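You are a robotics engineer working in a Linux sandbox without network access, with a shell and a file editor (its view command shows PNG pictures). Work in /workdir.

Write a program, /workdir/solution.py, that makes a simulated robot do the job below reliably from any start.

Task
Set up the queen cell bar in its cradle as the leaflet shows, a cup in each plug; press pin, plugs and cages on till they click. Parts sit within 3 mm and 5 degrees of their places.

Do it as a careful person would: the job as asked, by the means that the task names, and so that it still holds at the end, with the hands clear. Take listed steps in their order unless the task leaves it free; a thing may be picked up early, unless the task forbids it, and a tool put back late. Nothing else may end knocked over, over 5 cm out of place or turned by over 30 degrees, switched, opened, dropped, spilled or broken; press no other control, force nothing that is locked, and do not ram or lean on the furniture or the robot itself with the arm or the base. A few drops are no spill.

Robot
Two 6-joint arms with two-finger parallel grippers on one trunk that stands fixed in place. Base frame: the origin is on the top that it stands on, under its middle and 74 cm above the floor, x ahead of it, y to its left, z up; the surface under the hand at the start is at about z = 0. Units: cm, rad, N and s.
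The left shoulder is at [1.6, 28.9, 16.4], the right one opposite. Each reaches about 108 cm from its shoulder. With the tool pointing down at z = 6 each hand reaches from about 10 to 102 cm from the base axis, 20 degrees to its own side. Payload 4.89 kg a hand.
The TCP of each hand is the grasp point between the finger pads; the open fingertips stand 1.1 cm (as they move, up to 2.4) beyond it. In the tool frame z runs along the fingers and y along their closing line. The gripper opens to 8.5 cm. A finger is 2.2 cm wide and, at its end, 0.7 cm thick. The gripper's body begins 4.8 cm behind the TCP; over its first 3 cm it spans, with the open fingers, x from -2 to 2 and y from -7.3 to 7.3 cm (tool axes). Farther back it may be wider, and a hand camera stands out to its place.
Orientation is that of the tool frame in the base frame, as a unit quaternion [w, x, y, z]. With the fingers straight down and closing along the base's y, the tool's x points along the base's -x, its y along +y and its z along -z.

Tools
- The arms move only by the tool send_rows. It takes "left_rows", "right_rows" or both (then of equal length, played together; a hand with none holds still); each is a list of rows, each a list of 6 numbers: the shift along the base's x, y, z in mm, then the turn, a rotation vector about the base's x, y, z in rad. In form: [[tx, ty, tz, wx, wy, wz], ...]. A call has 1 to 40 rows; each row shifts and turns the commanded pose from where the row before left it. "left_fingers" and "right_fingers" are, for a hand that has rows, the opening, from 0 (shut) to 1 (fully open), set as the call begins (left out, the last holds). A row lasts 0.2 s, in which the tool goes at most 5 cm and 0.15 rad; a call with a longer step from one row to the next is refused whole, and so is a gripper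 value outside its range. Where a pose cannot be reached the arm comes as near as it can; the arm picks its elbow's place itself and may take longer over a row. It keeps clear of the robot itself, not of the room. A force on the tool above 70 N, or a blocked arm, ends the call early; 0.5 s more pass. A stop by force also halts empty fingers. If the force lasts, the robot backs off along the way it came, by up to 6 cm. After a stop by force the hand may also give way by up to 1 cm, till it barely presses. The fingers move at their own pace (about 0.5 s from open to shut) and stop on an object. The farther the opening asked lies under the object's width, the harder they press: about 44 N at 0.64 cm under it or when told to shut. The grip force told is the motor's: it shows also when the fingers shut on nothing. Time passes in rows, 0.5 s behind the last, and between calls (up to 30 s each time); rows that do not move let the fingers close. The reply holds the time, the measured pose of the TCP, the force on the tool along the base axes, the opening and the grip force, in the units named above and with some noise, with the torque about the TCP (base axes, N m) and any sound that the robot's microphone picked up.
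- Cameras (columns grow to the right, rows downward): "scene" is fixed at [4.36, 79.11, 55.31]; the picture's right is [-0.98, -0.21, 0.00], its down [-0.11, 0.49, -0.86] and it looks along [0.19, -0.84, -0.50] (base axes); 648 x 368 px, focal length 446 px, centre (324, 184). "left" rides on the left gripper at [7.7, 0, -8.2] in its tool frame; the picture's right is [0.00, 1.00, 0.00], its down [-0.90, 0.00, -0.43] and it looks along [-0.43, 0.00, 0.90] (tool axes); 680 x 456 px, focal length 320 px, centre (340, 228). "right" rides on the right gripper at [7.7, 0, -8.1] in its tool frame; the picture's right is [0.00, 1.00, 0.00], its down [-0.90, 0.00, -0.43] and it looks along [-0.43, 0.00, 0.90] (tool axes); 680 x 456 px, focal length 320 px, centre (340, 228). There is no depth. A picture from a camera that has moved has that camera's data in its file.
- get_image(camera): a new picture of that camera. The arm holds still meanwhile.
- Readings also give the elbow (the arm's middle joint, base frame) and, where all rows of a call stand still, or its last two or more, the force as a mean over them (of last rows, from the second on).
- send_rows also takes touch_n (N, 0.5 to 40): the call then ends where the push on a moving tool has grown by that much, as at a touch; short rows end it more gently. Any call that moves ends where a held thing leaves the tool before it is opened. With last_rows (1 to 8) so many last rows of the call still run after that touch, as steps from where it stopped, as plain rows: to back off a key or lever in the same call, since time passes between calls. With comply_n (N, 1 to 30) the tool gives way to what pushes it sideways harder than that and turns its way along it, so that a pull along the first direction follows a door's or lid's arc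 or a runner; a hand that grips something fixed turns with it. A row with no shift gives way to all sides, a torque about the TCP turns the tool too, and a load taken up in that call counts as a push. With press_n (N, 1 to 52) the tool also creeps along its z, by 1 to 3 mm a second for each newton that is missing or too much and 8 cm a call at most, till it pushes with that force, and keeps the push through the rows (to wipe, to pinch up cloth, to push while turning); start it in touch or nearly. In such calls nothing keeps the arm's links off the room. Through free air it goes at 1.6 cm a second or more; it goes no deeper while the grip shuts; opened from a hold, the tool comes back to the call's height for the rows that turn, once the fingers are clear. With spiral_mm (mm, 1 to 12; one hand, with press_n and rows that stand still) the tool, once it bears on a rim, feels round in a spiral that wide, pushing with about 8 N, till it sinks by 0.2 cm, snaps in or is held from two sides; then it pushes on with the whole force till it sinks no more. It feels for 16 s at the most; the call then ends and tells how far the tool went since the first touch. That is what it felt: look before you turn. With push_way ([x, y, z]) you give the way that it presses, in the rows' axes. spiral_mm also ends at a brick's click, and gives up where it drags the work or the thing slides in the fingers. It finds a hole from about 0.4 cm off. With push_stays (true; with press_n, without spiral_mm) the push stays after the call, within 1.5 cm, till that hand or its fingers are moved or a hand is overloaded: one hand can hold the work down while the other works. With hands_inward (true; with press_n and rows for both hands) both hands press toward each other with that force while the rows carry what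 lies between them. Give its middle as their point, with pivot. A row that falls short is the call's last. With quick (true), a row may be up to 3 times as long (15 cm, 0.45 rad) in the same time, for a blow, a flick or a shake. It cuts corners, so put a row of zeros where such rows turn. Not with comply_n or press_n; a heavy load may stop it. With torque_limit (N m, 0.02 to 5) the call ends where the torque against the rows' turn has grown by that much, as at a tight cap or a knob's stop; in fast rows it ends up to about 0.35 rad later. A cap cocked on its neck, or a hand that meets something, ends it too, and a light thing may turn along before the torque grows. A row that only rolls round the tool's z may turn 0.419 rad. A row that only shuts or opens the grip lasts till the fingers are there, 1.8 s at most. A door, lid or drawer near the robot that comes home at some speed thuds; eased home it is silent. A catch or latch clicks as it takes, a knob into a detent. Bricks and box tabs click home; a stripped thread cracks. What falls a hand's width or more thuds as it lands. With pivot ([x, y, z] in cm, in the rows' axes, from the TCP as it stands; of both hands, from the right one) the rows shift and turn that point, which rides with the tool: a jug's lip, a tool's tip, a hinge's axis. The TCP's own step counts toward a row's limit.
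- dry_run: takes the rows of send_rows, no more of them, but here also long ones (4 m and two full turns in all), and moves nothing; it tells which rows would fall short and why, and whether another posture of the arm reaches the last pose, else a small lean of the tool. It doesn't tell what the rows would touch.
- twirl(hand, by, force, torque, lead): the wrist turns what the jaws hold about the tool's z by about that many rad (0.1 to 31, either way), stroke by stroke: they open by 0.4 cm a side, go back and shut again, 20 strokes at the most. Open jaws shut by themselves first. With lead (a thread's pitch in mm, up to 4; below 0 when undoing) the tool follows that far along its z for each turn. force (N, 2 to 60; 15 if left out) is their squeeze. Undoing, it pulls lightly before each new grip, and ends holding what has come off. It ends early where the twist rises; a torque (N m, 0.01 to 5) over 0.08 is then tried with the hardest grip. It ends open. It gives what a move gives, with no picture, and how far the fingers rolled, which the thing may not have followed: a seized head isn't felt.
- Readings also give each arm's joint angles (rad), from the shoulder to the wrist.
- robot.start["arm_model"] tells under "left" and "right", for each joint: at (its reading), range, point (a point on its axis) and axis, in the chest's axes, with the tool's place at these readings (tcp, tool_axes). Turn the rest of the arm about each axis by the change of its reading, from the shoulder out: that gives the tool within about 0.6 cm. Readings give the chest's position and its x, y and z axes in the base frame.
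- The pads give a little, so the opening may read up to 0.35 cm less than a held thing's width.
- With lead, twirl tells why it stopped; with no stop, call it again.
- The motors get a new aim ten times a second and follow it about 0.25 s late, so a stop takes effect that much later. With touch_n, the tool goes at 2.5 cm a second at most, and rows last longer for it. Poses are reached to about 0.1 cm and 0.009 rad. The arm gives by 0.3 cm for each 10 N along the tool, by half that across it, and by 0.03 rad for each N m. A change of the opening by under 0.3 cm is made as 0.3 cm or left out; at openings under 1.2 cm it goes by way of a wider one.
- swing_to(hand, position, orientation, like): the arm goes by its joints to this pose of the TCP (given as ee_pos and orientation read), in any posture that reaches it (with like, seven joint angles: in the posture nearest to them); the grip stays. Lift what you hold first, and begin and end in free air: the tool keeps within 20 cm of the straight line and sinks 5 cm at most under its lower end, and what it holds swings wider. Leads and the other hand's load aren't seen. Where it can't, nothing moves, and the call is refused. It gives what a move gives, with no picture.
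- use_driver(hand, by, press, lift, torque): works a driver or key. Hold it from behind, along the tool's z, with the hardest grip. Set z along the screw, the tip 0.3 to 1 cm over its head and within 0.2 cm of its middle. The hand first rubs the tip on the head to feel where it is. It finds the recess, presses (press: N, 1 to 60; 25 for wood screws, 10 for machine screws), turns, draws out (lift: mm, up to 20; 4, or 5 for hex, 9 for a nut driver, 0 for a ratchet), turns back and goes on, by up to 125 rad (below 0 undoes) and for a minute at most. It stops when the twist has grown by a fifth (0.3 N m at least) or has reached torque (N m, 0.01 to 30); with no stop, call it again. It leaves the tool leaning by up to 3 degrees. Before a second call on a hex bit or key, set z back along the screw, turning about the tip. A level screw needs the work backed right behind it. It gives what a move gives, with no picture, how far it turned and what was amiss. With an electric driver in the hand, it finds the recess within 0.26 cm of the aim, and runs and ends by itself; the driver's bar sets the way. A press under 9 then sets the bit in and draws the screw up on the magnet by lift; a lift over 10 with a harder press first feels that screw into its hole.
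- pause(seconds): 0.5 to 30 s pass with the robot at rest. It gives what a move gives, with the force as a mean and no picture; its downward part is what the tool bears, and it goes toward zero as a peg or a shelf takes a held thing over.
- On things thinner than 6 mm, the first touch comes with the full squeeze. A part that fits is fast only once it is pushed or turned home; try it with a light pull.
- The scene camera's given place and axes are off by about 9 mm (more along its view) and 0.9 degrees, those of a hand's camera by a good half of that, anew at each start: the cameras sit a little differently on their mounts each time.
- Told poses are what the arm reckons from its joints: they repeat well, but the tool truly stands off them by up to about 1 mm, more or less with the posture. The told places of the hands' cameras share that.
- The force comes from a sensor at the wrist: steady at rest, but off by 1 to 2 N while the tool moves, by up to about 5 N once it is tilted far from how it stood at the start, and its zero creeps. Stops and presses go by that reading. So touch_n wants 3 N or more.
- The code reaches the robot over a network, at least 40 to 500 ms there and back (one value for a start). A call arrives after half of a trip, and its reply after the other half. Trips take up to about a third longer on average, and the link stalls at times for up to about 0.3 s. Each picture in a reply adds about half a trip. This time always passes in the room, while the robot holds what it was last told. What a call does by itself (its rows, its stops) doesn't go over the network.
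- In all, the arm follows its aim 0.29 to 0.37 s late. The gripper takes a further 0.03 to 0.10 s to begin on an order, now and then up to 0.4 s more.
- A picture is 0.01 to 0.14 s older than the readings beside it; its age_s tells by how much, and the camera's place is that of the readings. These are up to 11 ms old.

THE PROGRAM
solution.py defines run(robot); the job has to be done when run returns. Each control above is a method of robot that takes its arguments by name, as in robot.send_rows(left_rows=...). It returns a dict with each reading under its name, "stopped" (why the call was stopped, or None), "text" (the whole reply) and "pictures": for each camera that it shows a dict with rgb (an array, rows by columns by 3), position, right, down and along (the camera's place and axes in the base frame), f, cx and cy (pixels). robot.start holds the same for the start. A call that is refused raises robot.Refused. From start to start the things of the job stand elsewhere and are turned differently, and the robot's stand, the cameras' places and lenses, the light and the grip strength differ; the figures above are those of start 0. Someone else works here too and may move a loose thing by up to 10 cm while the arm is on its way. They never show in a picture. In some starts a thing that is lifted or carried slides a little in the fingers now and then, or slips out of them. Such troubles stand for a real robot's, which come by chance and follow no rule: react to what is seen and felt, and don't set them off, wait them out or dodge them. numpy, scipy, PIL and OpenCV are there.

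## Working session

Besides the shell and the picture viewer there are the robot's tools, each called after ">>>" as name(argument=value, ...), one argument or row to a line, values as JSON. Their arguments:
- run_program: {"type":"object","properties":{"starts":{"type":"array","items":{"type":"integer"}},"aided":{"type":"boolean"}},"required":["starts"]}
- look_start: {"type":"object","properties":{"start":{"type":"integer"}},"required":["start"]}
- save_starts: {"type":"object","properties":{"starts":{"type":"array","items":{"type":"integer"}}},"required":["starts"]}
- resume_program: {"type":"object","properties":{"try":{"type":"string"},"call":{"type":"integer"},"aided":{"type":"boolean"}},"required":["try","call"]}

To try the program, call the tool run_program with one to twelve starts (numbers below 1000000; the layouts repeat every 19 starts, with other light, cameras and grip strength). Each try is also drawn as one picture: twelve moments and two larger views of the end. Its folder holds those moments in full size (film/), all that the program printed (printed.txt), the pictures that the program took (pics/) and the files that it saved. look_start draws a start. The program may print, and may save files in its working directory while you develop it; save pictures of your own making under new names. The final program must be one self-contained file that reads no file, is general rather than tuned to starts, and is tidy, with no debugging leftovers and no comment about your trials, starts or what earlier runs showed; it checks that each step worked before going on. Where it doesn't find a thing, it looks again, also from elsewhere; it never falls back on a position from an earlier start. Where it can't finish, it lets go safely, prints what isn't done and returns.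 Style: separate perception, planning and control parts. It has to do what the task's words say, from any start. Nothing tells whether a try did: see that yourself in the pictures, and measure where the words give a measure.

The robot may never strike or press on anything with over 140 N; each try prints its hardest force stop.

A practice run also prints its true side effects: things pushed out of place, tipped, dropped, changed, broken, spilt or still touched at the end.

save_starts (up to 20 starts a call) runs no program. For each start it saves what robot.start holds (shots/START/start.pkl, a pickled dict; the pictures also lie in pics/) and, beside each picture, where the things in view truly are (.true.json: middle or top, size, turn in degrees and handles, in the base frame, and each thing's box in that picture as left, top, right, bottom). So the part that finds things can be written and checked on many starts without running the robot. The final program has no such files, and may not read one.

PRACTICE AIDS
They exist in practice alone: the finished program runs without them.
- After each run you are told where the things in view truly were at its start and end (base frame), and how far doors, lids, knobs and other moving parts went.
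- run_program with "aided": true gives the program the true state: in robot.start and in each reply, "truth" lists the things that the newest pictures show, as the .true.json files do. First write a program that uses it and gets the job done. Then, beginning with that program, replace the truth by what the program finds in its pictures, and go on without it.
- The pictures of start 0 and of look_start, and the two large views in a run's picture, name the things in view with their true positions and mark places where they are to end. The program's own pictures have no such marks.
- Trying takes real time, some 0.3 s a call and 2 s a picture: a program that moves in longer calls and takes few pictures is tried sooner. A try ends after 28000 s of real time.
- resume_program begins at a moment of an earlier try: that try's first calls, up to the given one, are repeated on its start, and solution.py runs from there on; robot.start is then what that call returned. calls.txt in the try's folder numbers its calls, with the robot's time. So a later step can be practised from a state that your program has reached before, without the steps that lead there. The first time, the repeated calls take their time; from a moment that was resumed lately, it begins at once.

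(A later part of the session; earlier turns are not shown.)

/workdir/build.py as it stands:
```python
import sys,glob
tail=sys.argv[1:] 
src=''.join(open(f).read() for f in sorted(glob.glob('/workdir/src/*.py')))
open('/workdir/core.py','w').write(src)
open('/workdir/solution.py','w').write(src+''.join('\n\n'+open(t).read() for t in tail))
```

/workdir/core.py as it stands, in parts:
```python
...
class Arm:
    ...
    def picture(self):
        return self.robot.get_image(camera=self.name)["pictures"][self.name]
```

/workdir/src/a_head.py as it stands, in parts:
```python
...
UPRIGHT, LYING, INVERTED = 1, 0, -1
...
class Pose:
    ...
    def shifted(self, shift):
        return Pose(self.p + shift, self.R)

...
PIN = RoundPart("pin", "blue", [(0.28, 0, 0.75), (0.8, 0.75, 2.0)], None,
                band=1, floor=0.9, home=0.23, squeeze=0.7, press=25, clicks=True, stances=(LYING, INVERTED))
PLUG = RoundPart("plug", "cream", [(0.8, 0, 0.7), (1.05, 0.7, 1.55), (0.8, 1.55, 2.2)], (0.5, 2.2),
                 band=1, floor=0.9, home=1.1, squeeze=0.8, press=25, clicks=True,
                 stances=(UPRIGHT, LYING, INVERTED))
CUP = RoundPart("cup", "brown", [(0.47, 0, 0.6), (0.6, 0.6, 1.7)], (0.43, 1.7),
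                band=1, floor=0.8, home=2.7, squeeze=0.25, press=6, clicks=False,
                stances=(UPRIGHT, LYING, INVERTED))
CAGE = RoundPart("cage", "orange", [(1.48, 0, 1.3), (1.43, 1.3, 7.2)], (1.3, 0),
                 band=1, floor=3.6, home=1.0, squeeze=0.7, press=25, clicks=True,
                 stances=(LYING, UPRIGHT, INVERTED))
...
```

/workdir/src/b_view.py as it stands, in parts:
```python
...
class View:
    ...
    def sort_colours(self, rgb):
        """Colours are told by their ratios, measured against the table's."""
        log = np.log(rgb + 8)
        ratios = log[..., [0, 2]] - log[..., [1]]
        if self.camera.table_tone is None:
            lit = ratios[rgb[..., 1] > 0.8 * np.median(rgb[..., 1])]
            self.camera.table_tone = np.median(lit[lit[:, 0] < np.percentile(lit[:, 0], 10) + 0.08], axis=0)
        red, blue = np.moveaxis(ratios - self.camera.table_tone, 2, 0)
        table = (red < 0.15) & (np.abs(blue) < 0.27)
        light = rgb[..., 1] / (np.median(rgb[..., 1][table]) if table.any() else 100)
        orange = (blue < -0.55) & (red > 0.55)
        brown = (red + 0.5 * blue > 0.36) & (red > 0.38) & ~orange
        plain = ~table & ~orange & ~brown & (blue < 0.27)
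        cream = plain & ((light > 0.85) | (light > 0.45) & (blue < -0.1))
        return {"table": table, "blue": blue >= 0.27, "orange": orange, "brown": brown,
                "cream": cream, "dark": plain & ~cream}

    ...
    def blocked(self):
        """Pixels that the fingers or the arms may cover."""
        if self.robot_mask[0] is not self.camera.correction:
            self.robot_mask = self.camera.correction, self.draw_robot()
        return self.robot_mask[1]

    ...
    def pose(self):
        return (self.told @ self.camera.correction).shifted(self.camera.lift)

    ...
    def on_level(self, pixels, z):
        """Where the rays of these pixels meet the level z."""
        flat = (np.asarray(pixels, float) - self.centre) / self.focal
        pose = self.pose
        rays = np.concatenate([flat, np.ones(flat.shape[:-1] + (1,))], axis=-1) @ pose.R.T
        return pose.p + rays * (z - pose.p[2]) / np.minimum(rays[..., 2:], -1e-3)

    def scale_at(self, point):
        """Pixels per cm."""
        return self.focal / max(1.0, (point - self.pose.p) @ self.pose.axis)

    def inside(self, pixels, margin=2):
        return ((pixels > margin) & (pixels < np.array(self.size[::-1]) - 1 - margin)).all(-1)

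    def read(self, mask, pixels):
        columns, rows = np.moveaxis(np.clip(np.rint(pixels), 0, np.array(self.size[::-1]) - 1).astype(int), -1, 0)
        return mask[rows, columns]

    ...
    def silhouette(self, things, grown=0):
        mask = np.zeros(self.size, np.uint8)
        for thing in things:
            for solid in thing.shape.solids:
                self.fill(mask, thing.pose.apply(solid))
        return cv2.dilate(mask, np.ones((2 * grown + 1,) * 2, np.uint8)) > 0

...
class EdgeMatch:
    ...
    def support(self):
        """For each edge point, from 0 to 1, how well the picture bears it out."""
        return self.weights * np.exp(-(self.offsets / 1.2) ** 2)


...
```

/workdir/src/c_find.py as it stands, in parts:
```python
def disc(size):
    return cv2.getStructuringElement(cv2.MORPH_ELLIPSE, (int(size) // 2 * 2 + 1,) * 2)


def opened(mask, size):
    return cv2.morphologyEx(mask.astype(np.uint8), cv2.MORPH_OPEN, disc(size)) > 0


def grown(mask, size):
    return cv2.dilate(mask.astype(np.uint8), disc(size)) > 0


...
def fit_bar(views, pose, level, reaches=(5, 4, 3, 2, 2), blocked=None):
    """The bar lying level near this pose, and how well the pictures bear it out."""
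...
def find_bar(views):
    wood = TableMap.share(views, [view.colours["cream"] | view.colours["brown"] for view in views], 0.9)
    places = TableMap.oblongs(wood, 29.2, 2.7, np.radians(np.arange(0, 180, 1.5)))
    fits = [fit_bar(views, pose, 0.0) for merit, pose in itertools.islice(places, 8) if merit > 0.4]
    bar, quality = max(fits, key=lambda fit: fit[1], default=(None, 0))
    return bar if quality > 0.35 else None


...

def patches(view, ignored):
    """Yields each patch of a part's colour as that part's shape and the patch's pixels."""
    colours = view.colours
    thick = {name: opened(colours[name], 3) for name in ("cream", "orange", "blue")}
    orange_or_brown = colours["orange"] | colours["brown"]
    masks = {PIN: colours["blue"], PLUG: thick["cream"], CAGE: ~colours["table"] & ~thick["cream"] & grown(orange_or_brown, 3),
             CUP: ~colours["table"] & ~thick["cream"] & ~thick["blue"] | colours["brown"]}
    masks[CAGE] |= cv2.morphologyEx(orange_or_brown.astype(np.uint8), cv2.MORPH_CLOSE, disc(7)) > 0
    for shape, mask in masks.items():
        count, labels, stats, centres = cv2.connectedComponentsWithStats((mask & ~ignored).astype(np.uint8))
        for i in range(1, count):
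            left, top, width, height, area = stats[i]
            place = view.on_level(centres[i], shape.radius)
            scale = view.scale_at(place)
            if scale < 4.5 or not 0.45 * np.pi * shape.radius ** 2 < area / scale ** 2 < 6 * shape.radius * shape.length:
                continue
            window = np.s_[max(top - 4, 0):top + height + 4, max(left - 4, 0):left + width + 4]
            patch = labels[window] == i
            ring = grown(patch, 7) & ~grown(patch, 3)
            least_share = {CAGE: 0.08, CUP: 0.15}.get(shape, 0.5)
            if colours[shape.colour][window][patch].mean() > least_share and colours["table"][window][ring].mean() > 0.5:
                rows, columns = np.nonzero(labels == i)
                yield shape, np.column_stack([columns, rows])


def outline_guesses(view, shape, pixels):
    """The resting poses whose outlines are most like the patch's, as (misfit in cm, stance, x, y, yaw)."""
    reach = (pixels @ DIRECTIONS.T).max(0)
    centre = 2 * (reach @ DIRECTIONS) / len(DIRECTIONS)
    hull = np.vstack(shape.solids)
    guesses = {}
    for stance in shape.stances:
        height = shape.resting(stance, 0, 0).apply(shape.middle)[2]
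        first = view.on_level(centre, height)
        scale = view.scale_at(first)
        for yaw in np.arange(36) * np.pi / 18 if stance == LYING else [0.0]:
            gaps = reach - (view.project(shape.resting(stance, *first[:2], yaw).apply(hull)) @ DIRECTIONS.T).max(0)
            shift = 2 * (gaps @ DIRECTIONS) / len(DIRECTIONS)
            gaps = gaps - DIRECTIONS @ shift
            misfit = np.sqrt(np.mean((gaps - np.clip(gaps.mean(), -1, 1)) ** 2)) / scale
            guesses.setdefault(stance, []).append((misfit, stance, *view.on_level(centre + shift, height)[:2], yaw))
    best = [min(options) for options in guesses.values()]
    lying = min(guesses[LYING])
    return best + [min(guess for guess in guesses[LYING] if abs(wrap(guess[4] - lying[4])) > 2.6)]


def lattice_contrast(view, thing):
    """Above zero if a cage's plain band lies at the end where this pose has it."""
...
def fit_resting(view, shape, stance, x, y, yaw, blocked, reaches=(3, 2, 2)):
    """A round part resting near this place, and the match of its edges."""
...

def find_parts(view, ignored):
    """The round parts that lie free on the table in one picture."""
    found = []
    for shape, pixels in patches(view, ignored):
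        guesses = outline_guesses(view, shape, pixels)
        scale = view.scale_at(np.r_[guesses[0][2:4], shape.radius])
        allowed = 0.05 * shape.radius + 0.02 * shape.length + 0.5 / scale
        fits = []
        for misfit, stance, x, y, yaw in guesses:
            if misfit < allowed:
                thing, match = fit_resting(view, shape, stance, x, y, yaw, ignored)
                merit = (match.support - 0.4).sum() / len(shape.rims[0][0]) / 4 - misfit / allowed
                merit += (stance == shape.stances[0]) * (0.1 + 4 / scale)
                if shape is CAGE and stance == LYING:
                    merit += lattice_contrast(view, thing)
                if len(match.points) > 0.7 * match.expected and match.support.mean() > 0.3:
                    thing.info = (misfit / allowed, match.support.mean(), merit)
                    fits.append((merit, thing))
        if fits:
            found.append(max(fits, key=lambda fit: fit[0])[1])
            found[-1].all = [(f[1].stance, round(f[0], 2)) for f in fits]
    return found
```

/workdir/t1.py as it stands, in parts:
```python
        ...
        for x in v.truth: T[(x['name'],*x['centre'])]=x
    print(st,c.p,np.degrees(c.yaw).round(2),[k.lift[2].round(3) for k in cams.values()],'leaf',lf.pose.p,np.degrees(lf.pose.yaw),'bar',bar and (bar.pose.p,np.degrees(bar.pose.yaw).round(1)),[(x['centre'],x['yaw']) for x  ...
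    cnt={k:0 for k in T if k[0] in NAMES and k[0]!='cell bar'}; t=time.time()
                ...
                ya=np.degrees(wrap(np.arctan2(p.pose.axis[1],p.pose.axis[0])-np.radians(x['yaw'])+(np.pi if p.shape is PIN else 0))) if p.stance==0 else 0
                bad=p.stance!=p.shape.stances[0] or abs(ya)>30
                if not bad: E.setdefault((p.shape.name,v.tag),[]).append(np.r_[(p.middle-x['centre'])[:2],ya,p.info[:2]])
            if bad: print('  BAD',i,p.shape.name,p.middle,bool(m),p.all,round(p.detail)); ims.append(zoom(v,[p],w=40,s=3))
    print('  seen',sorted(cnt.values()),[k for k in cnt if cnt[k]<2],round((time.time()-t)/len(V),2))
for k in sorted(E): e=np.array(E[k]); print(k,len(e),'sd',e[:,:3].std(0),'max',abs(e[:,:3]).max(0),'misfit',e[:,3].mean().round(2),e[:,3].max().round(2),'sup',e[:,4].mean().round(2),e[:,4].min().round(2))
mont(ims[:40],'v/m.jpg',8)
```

View /workdir/v/m.jpg

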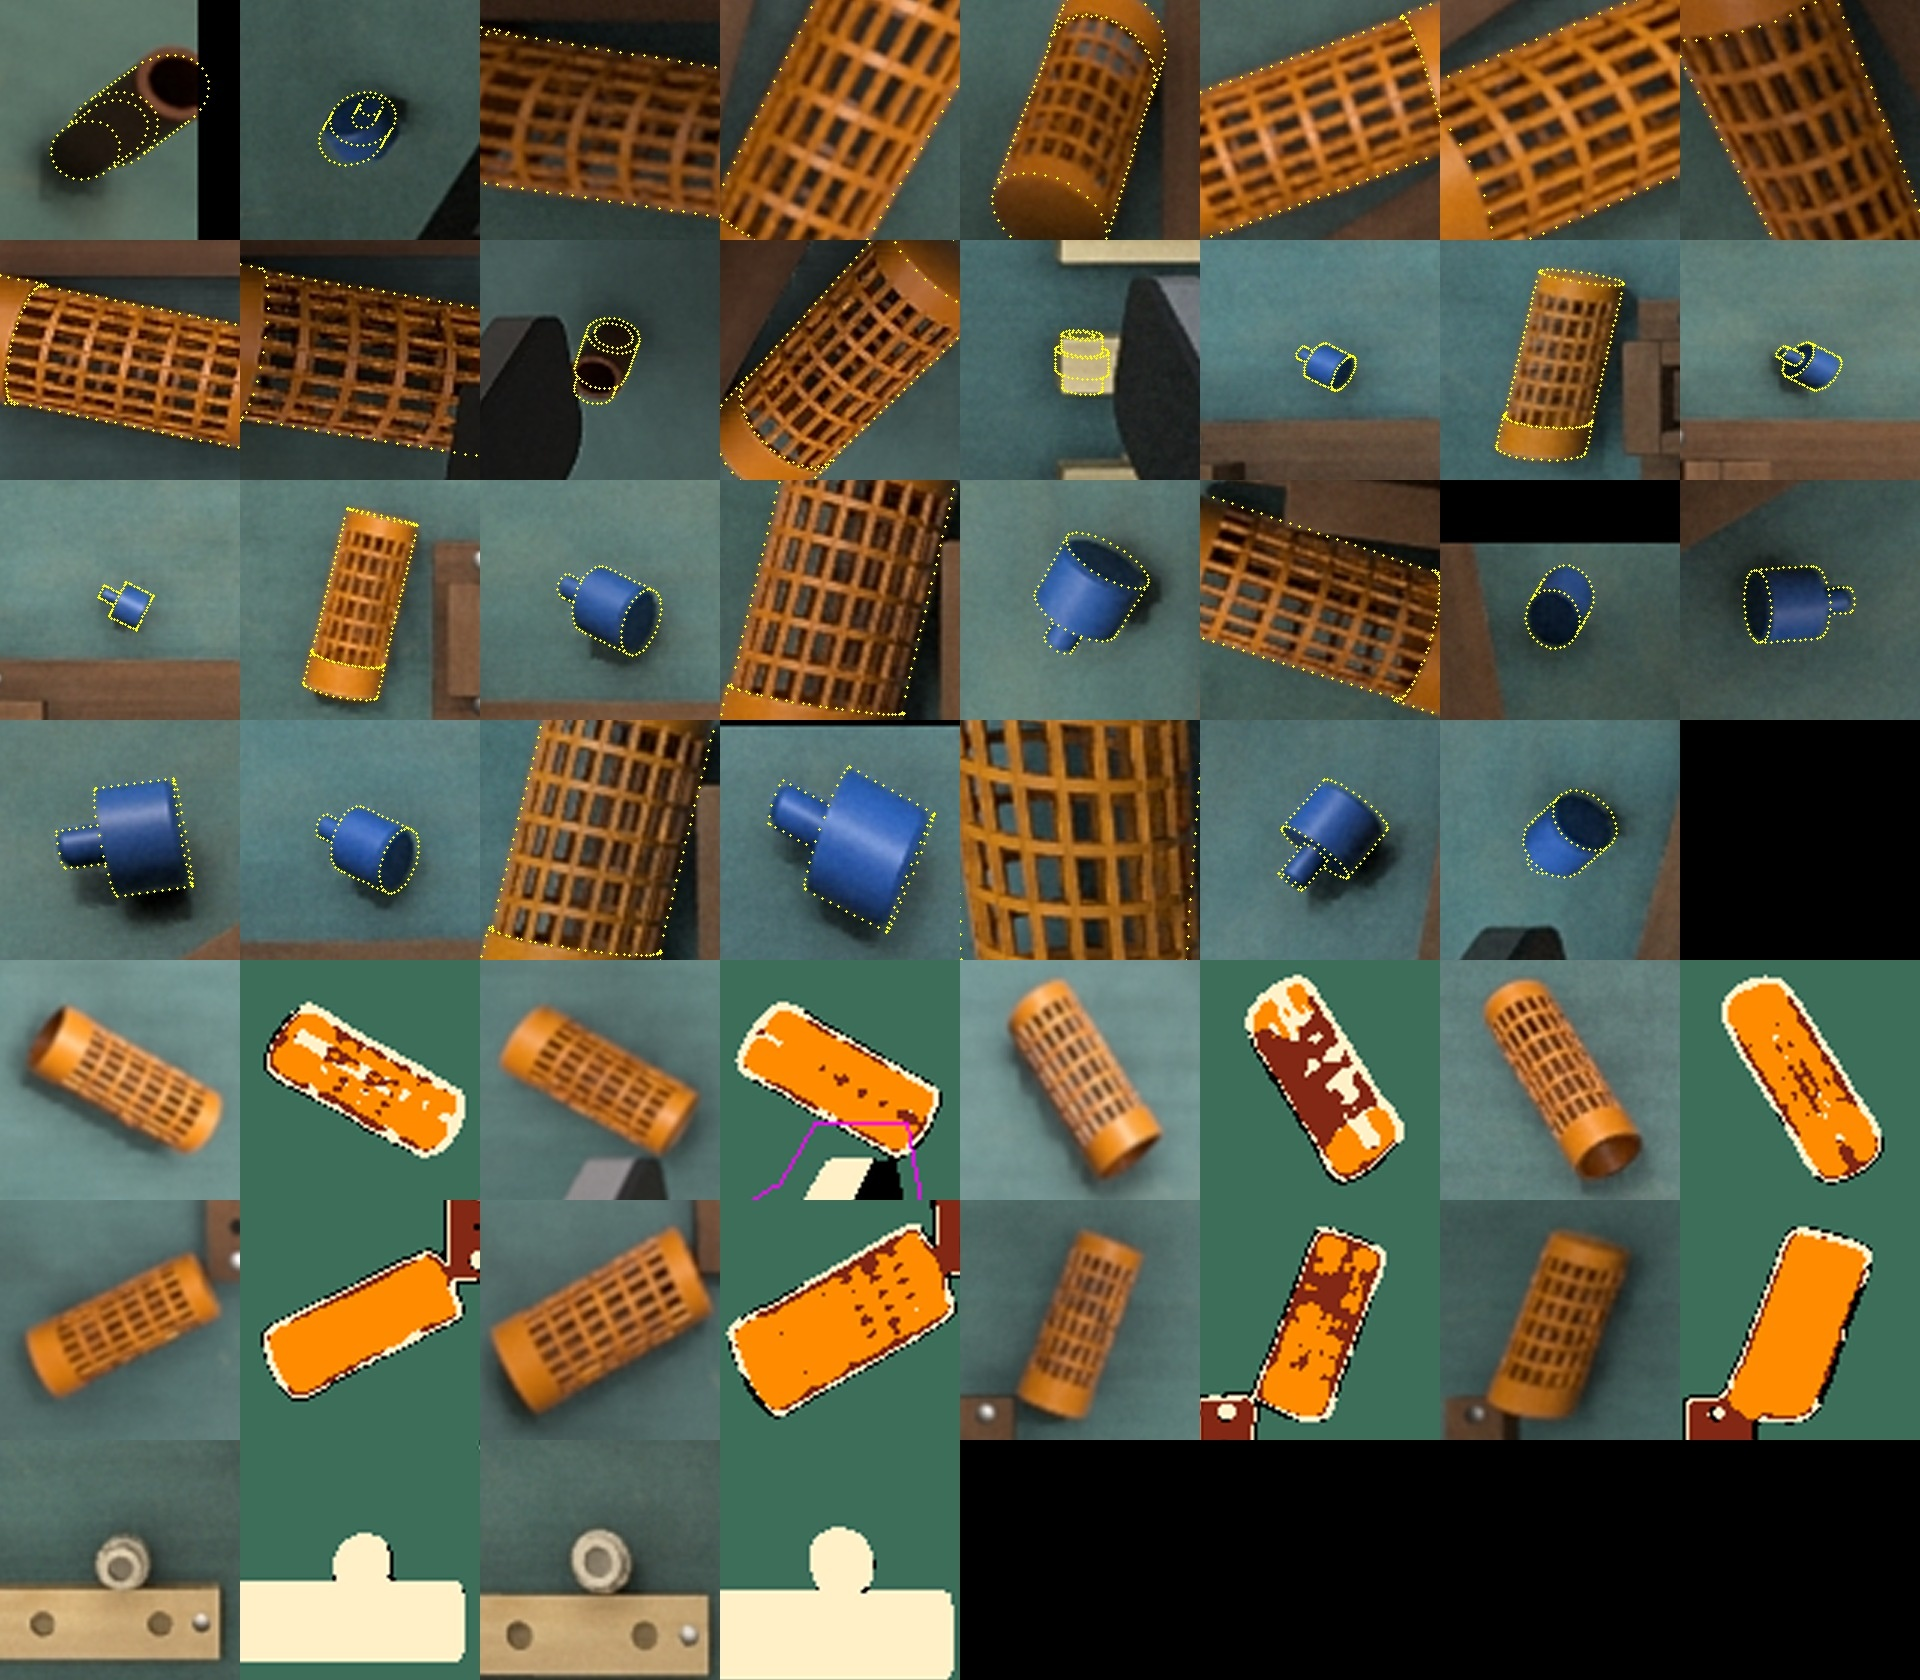

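```bash
cd /workdir; python - <<'E'
s=open('src/b_view.py').read()
s=s.replace('''        red, blue = np.moveaxis(ratios - self.camera.table_tone, 2, 0)
''','''        red, blue = np.moveaxis(ratios - self.camera.table_tone, 2, 0)
        self.blueness = blue
''')
open('src/b_view.py','w').write(s)
s=open('src/c_find.py').read()
a=s.index('def patches('); b=s.index('def outline_guesses')
s=s[:a]+'''def part_masks(view, shape):
    """Yields masks in which such a part may stand out, ever stricter so as to part it from neighbours."""
    colours, blue = view.colours, view.blueness
    if shape is PIN:
        yield colours["blue"]
        yield blue > 0.18
    elif shape is PLUG:
        for limit in (-1, -0.22, -0.18, -0.14):
            yield opened(colours["cream"] & (blue > limit), 3)
    elif shape is CUP:
        yield ~colours["table"] & ~opened(colours["cream"], 3) & ~colours["blue"] | colours["brown"]
        yield closed(colours["brown"], 5)
    else:
        yield opened(closed(~colours["table"], 5), 5)
        for limit in (-0.3, -0.42, -0.55, -0.75):
            yield opened(closed(~colours["table"] & (blue < limit), 7), 5)


def patches(view, shape, mask, ignored):
    """Yields the pixels of each whole patch of the mask that has this part's size and colour."""
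    count, labels, stats, centres = cv2.connectedComponentsWithStats((mask & ~ignored).astype(np.uint8))
    for i in range(1, count):
        left, top, width, height, area = stats[i]
        scale = view.scale_at(view.on_level(centres[i], shape.radius))
        if scale < 4.5 or not 1.4 * shape.radius ** 2 < area / scale ** 2 < 4.5 * shape.radius * shape.length:
            continue
        if not view.inside(np.array([(left, top), (left + width, top + height)]), 3).all():
            continue
        window = np.s_[top - 4:top + height + 4, left - 4:left + width + 4]
        patch = labels[window] == i
        ring = grown(patch, 9) & ~grown(patch, 5)
        least_share = {CAGE: 0.08, CUP: 0.15}.get(shape, 0.5)
        if (view.colours[shape.colour][window][patch].mean() > least_share
                and view.colours["table"][window][ring].mean() > 0.4
                and not view.blocked[window][grown(patch, 3)].any()):
            yield np.argwhere(patch)[:, ::-1] + (left - 4, top - 4)


'''+s[b:]
a=s.index('def find_parts(')
s=s[:a]+'''def explain(view, shape, pixels, ignored):
    """The resting part that best explains a patch, or None."""
    guesses = outline_guesses(view, shape, pixels)
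    scale = view.scale_at(np.r_[guesses[0][2:4], shape.radius])
    allowed = 0.05 * shape.radius + 0.02 * shape.length + 0.5 / scale
    best, best_merit = None, -0.2
    for misfit, stance, x, y, yaw in guesses:
        if misfit > allowed:
            continue
        thing, match = fit_resting(view, shape, stance, x, y, yaw, ignored)
        usual = stance == shape.stances[0]
        merit = (match.support - 0.4).sum() / len(shape.rims[0][0]) / 4 - misfit / allowed + usual * (0.2 + 4 / scale) + 0.2
        if shape is CAGE and stance == LYING:
            merit += lattice_contrast(view, thing)
        if len(match.points) > (0.7 if usual else 0.8) * match.expected and match.support.mean() > 0.4 and merit > best_merit:
            best, best_merit = thing, merit
            thing.info = (misfit / allowed, match.support.mean(), merit)
    return best


def find_parts(view, ignored):
    """The round parts that lie free on the table in one picture."""
    found, taken = [], np.zeros(view.size, bool)
    for shape in (CAGE, PIN, PLUG, CUP):
        for mask in part_masks(view, shape):
            for pixels in patches(view, shape, mask, ignored):
                thing = view.read(taken, pixels).mean() < 0.5 and explain(view, shape, pixels, ignored)
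                if thing:
                    found.append(thing)
                    taken |= view.silhouette([thing], 1)
    return found
'''
s=s.replace('''def grown(mask''','''def closed(mask, size):
    return cv2.morphologyEx(mask.astype(np.uint8), cv2.MORPH_CLOSE, disc(size)) > 0


def grown(mask''')
s=s.replace('''    fits = [fit_bar(views, pose, 0.0) for merit, pose in itertools.islice(places, 8) if merit > 0.4]
    bar, quality = max(fits, key=lambda fit: fit[1], default=(None, 0))
    return bar if quality > 0.35 else None''','''    for merit, pose in itertools.islice(places, 8):
        if merit > 0.4:
            fits = [fit_bar(views, pose.shifted(along * pose.R[:, 0]), 0.0) for along in (-1.4, -0.7, 0, 0.7, 1.4)]
            bar, quality = max(fits, key=lambda fit: fit[1])
            bar.info = [round(f[1], 2) for f in fits]
            if quality > 0.5:
                return bar
    return None''')
open('src/c_find.py','w').write(s)
s=open('t1.py').read()
s=s.replace("abs(ya)>30","30<abs(ya)<150; ya=(ya+90)%180-90").replace("p.all","np.round(p.info,2)").replace("p.info[:2]","p.info").replace("e[:,4].min().round(2))","e[:,4].min().round(2),'merit',np.sort(e[:,5])[:3])").replace("np.degrees(bar.pose.yaw).round(1))","np.degrees(bar.pose.yaw).round(1),np.array(bar.info))")
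s=s.replace("[k.lift[2].round(3) for k in cams.values()],'leaf',lf.pose.p,np.degrees(lf.pose.yaw),","").replace("in('cell bar','leaflet')","=='cell bar'")
open('t1.py','w').write(s)
E
python build.py; python t1.py
```

```text
1 [ 37.508 -19.927   0.   ] 90.0 bar (array([ 12.423, -19.171,   0.   ]), np.float64(17.3), array([0.63, 0.63, 0.4 , 0.26, 0.25])) [([12.4, -19.2, 0.9], -163.0)] 1.4
  seen [1, 2, 2, 2, 3, 3, 3, 3, 4, 5, 5, 5, 6] [('queen cage', 48.9, -57.2, 1.5)] 0.12
3 [32.504 -4.959  0.   ] 90.0 bar (array([ 43.451, -24.357,   0.   ]), np.float64(90.4), array([0.25, 0.47, 0.71, 0.69, 0.29])) [([43.5, -24.4, 0.9], -90.0)] 1.4
  seen [2, 2, 2, 2, 2, 3, 3, 3, 3, 3, 3, 4, 7] [] 0.1
4 [ 37.521 -10.026   0.   ] 89.98 bar (array([ 22.662, -12.097,   0.   ]), np.float64(62.3), array([0.34, 0.79, 0.79, 0.45, 0.28])) [([22.6, -12.1, 0.9], 62.0)] 1.1
  seen [2, 2, 3, 3, 3, 3, 3, 3, 3, 3, 3, 4, 4] [] 0.1
7 [ 37.435 -10.007   0.   ] 89.96 bar (array([22.123, 19.641,  0.   ]), np.float64(79.4), array([0.3 , 0.49, 0.76, 0.77, 0.52])) [([22.2, 19.7, 0.9], -100.0)] 1.0
  BAD 9 cage [ 43.312 -15.123   1.48 ] True [0.18 0.78 3.17] 17
  BAD 10 cage [ 43.286 -15.127   1.48 ] True [0.18 0.79 2.85] 17
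  BAD 11 cage [ 43.273 -15.193   1.48 ] True [0.4  0.81 2.86] 12
  BAD 12 cage [ 43.273 -15.126   1.48 ] True [0.26 0.81 2.36] 15
  BAD 14 cage [ 43.29  -15.063   1.48 ] True [0.21 0.71 2.04] 20
  BAD 18 cage [ 43.292 -15.213   1.48 ] True [0.22 0.74 3.18] 15
  BAD 20 cage [ 43.299 -15.168   1.48 ] True [0.21 0.84 3.67] 13
  seen [3, 3, 3, 3, 4, 4, 4, 4, 4, 5, 5, 6, 7] [] 0.13
10 [32.526 -5.003  0.   ] 89.9 bar (array([ 11.054, -20.629,   0.   ]), np.float64(132.1), array([0.3 , 0.52, 0.87, 0.87, 0.3 ])) [([11.0, -20.7, 0.9], 132.0)] 1.3
  BAD 2 cage [ 31.284 -24.844   1.48 ] True [0.55 0.79 2.52] 8
  BAD 2 pin [ 26.377 -14.531   0.8  ] True [0.46 0.81 1.14] 8
  BAD 4 pin [ 26.367 -14.492   0.8  ] True [0.26 0.74 1.32] 8
  BAD 6 cage [ 31.25 -24.77   1.48] True [0.51 0.9  2.71] 8
  BAD 6 pin [ 26.351 -14.504   0.8  ] True [0.46 0.89 1.2 ] 8
  BAD 8 pin [ 26.375 -14.483   0.8  ] True [0.49 0.65 0.64] 14
  BAD 10 cage [ 31.187 -24.777   1.48 ] True [0.46 0.83 3.06] 14
  BAD 10 pin [ 26.364 -14.514   0.8  ] True [0.58 0.68 0.53] 18
  BAD 11 pin [ 26.341 -14.514   0.8  ] True [0.37 0.75 0.88] 11
  BAD 12 pin [ 26.322 -14.581   0.8  ] True [0.7  0.61 0.33] 15
  BAD 13 pin [ 26.348 -14.498   0.8  ] True [0.74 0.68 0.38] 20
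  BAD 15 cage [ 31.269 -24.755   1.48 ] True [0.62 0.73 2.49] 14
  BAD 15 pin [ 26.393 -14.47    0.8  ] True [0.55 0.66 0.59] 14
  BAD 16 cage [ 31.306 -24.789   1.48 ] True [0.81 0.45 2.87] 20
  BAD 16 pin [ 26.371 -14.511   0.8  ] True [0.56 0.57 0.32] 24
  BAD 18 pin [ 26.386 -14.525   0.8  ] True [0.5  0.64 0.62] 17
  BAD 21 pin [ 26.396 -14.395   0.8  ] True [0.35 0.72 0.84] 14
  seen [2, 2, 2, 3, 3, 3, 3, 3, 4, 4, 4, 4, 4] [] 0.12
('cage', 'cal') 40 sd [0.081 0.107 2.614] max [ 0.374  0.488 15.707] misfit 0.49 0.82 sup 0.75 0.46 merit [0.404 1.677 1.686]
('cage', 'survey') 58 sd [0.084 0.059 0.9  ] max [0.236 0.146 3.229] misfit 0.43 0.85 sup 0.82 0.7 merit [1.154 1.268 1.281]
('cup', 'cal') 55 sd [0.073 0.111 0.   ] max [0.202 0.594 0.   ] misfit 0.32 0.96 sup 0.75 0.49 merit [0.153 0.264 0.446]
('cup', 'survey') 71 sd [0.089 0.073 0.   ] max [0.19  0.255 0.   ] misfit 0.39 0.65 sup 0.73 0.52 merit [0.405 0.523 0.615]
('pin', 'cal') 14 sd [0.068 0.056 0.933] max [0.195 0.129 2.044] misfit 0.55 0.81 sup 0.66 0.43 merit [0.134 0.208 0.316]
('pin', 'survey') 13 sd [0.053 0.066 1.423] max [0.142 0.228 3.04 ] misfit 0.37 0.73 sup 0.78 0.58 merit [0.659 0.949 1.03 ]
('plug', 'cal') 64 sd [0.061 0.05  0.   ] max [0.154 0.166 0.   ] misfit 0.36 0.76 sup 0.81 0.7 merit [0.327 0.441 0.467]
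('plug', 'survey') 71 sd [0.076 0.072 0.   ] max [0.237 0.391 0.   ] misfit 0.31 0.88 sup 0.79 0.63 merit [0.293 0.541 0.739]
```

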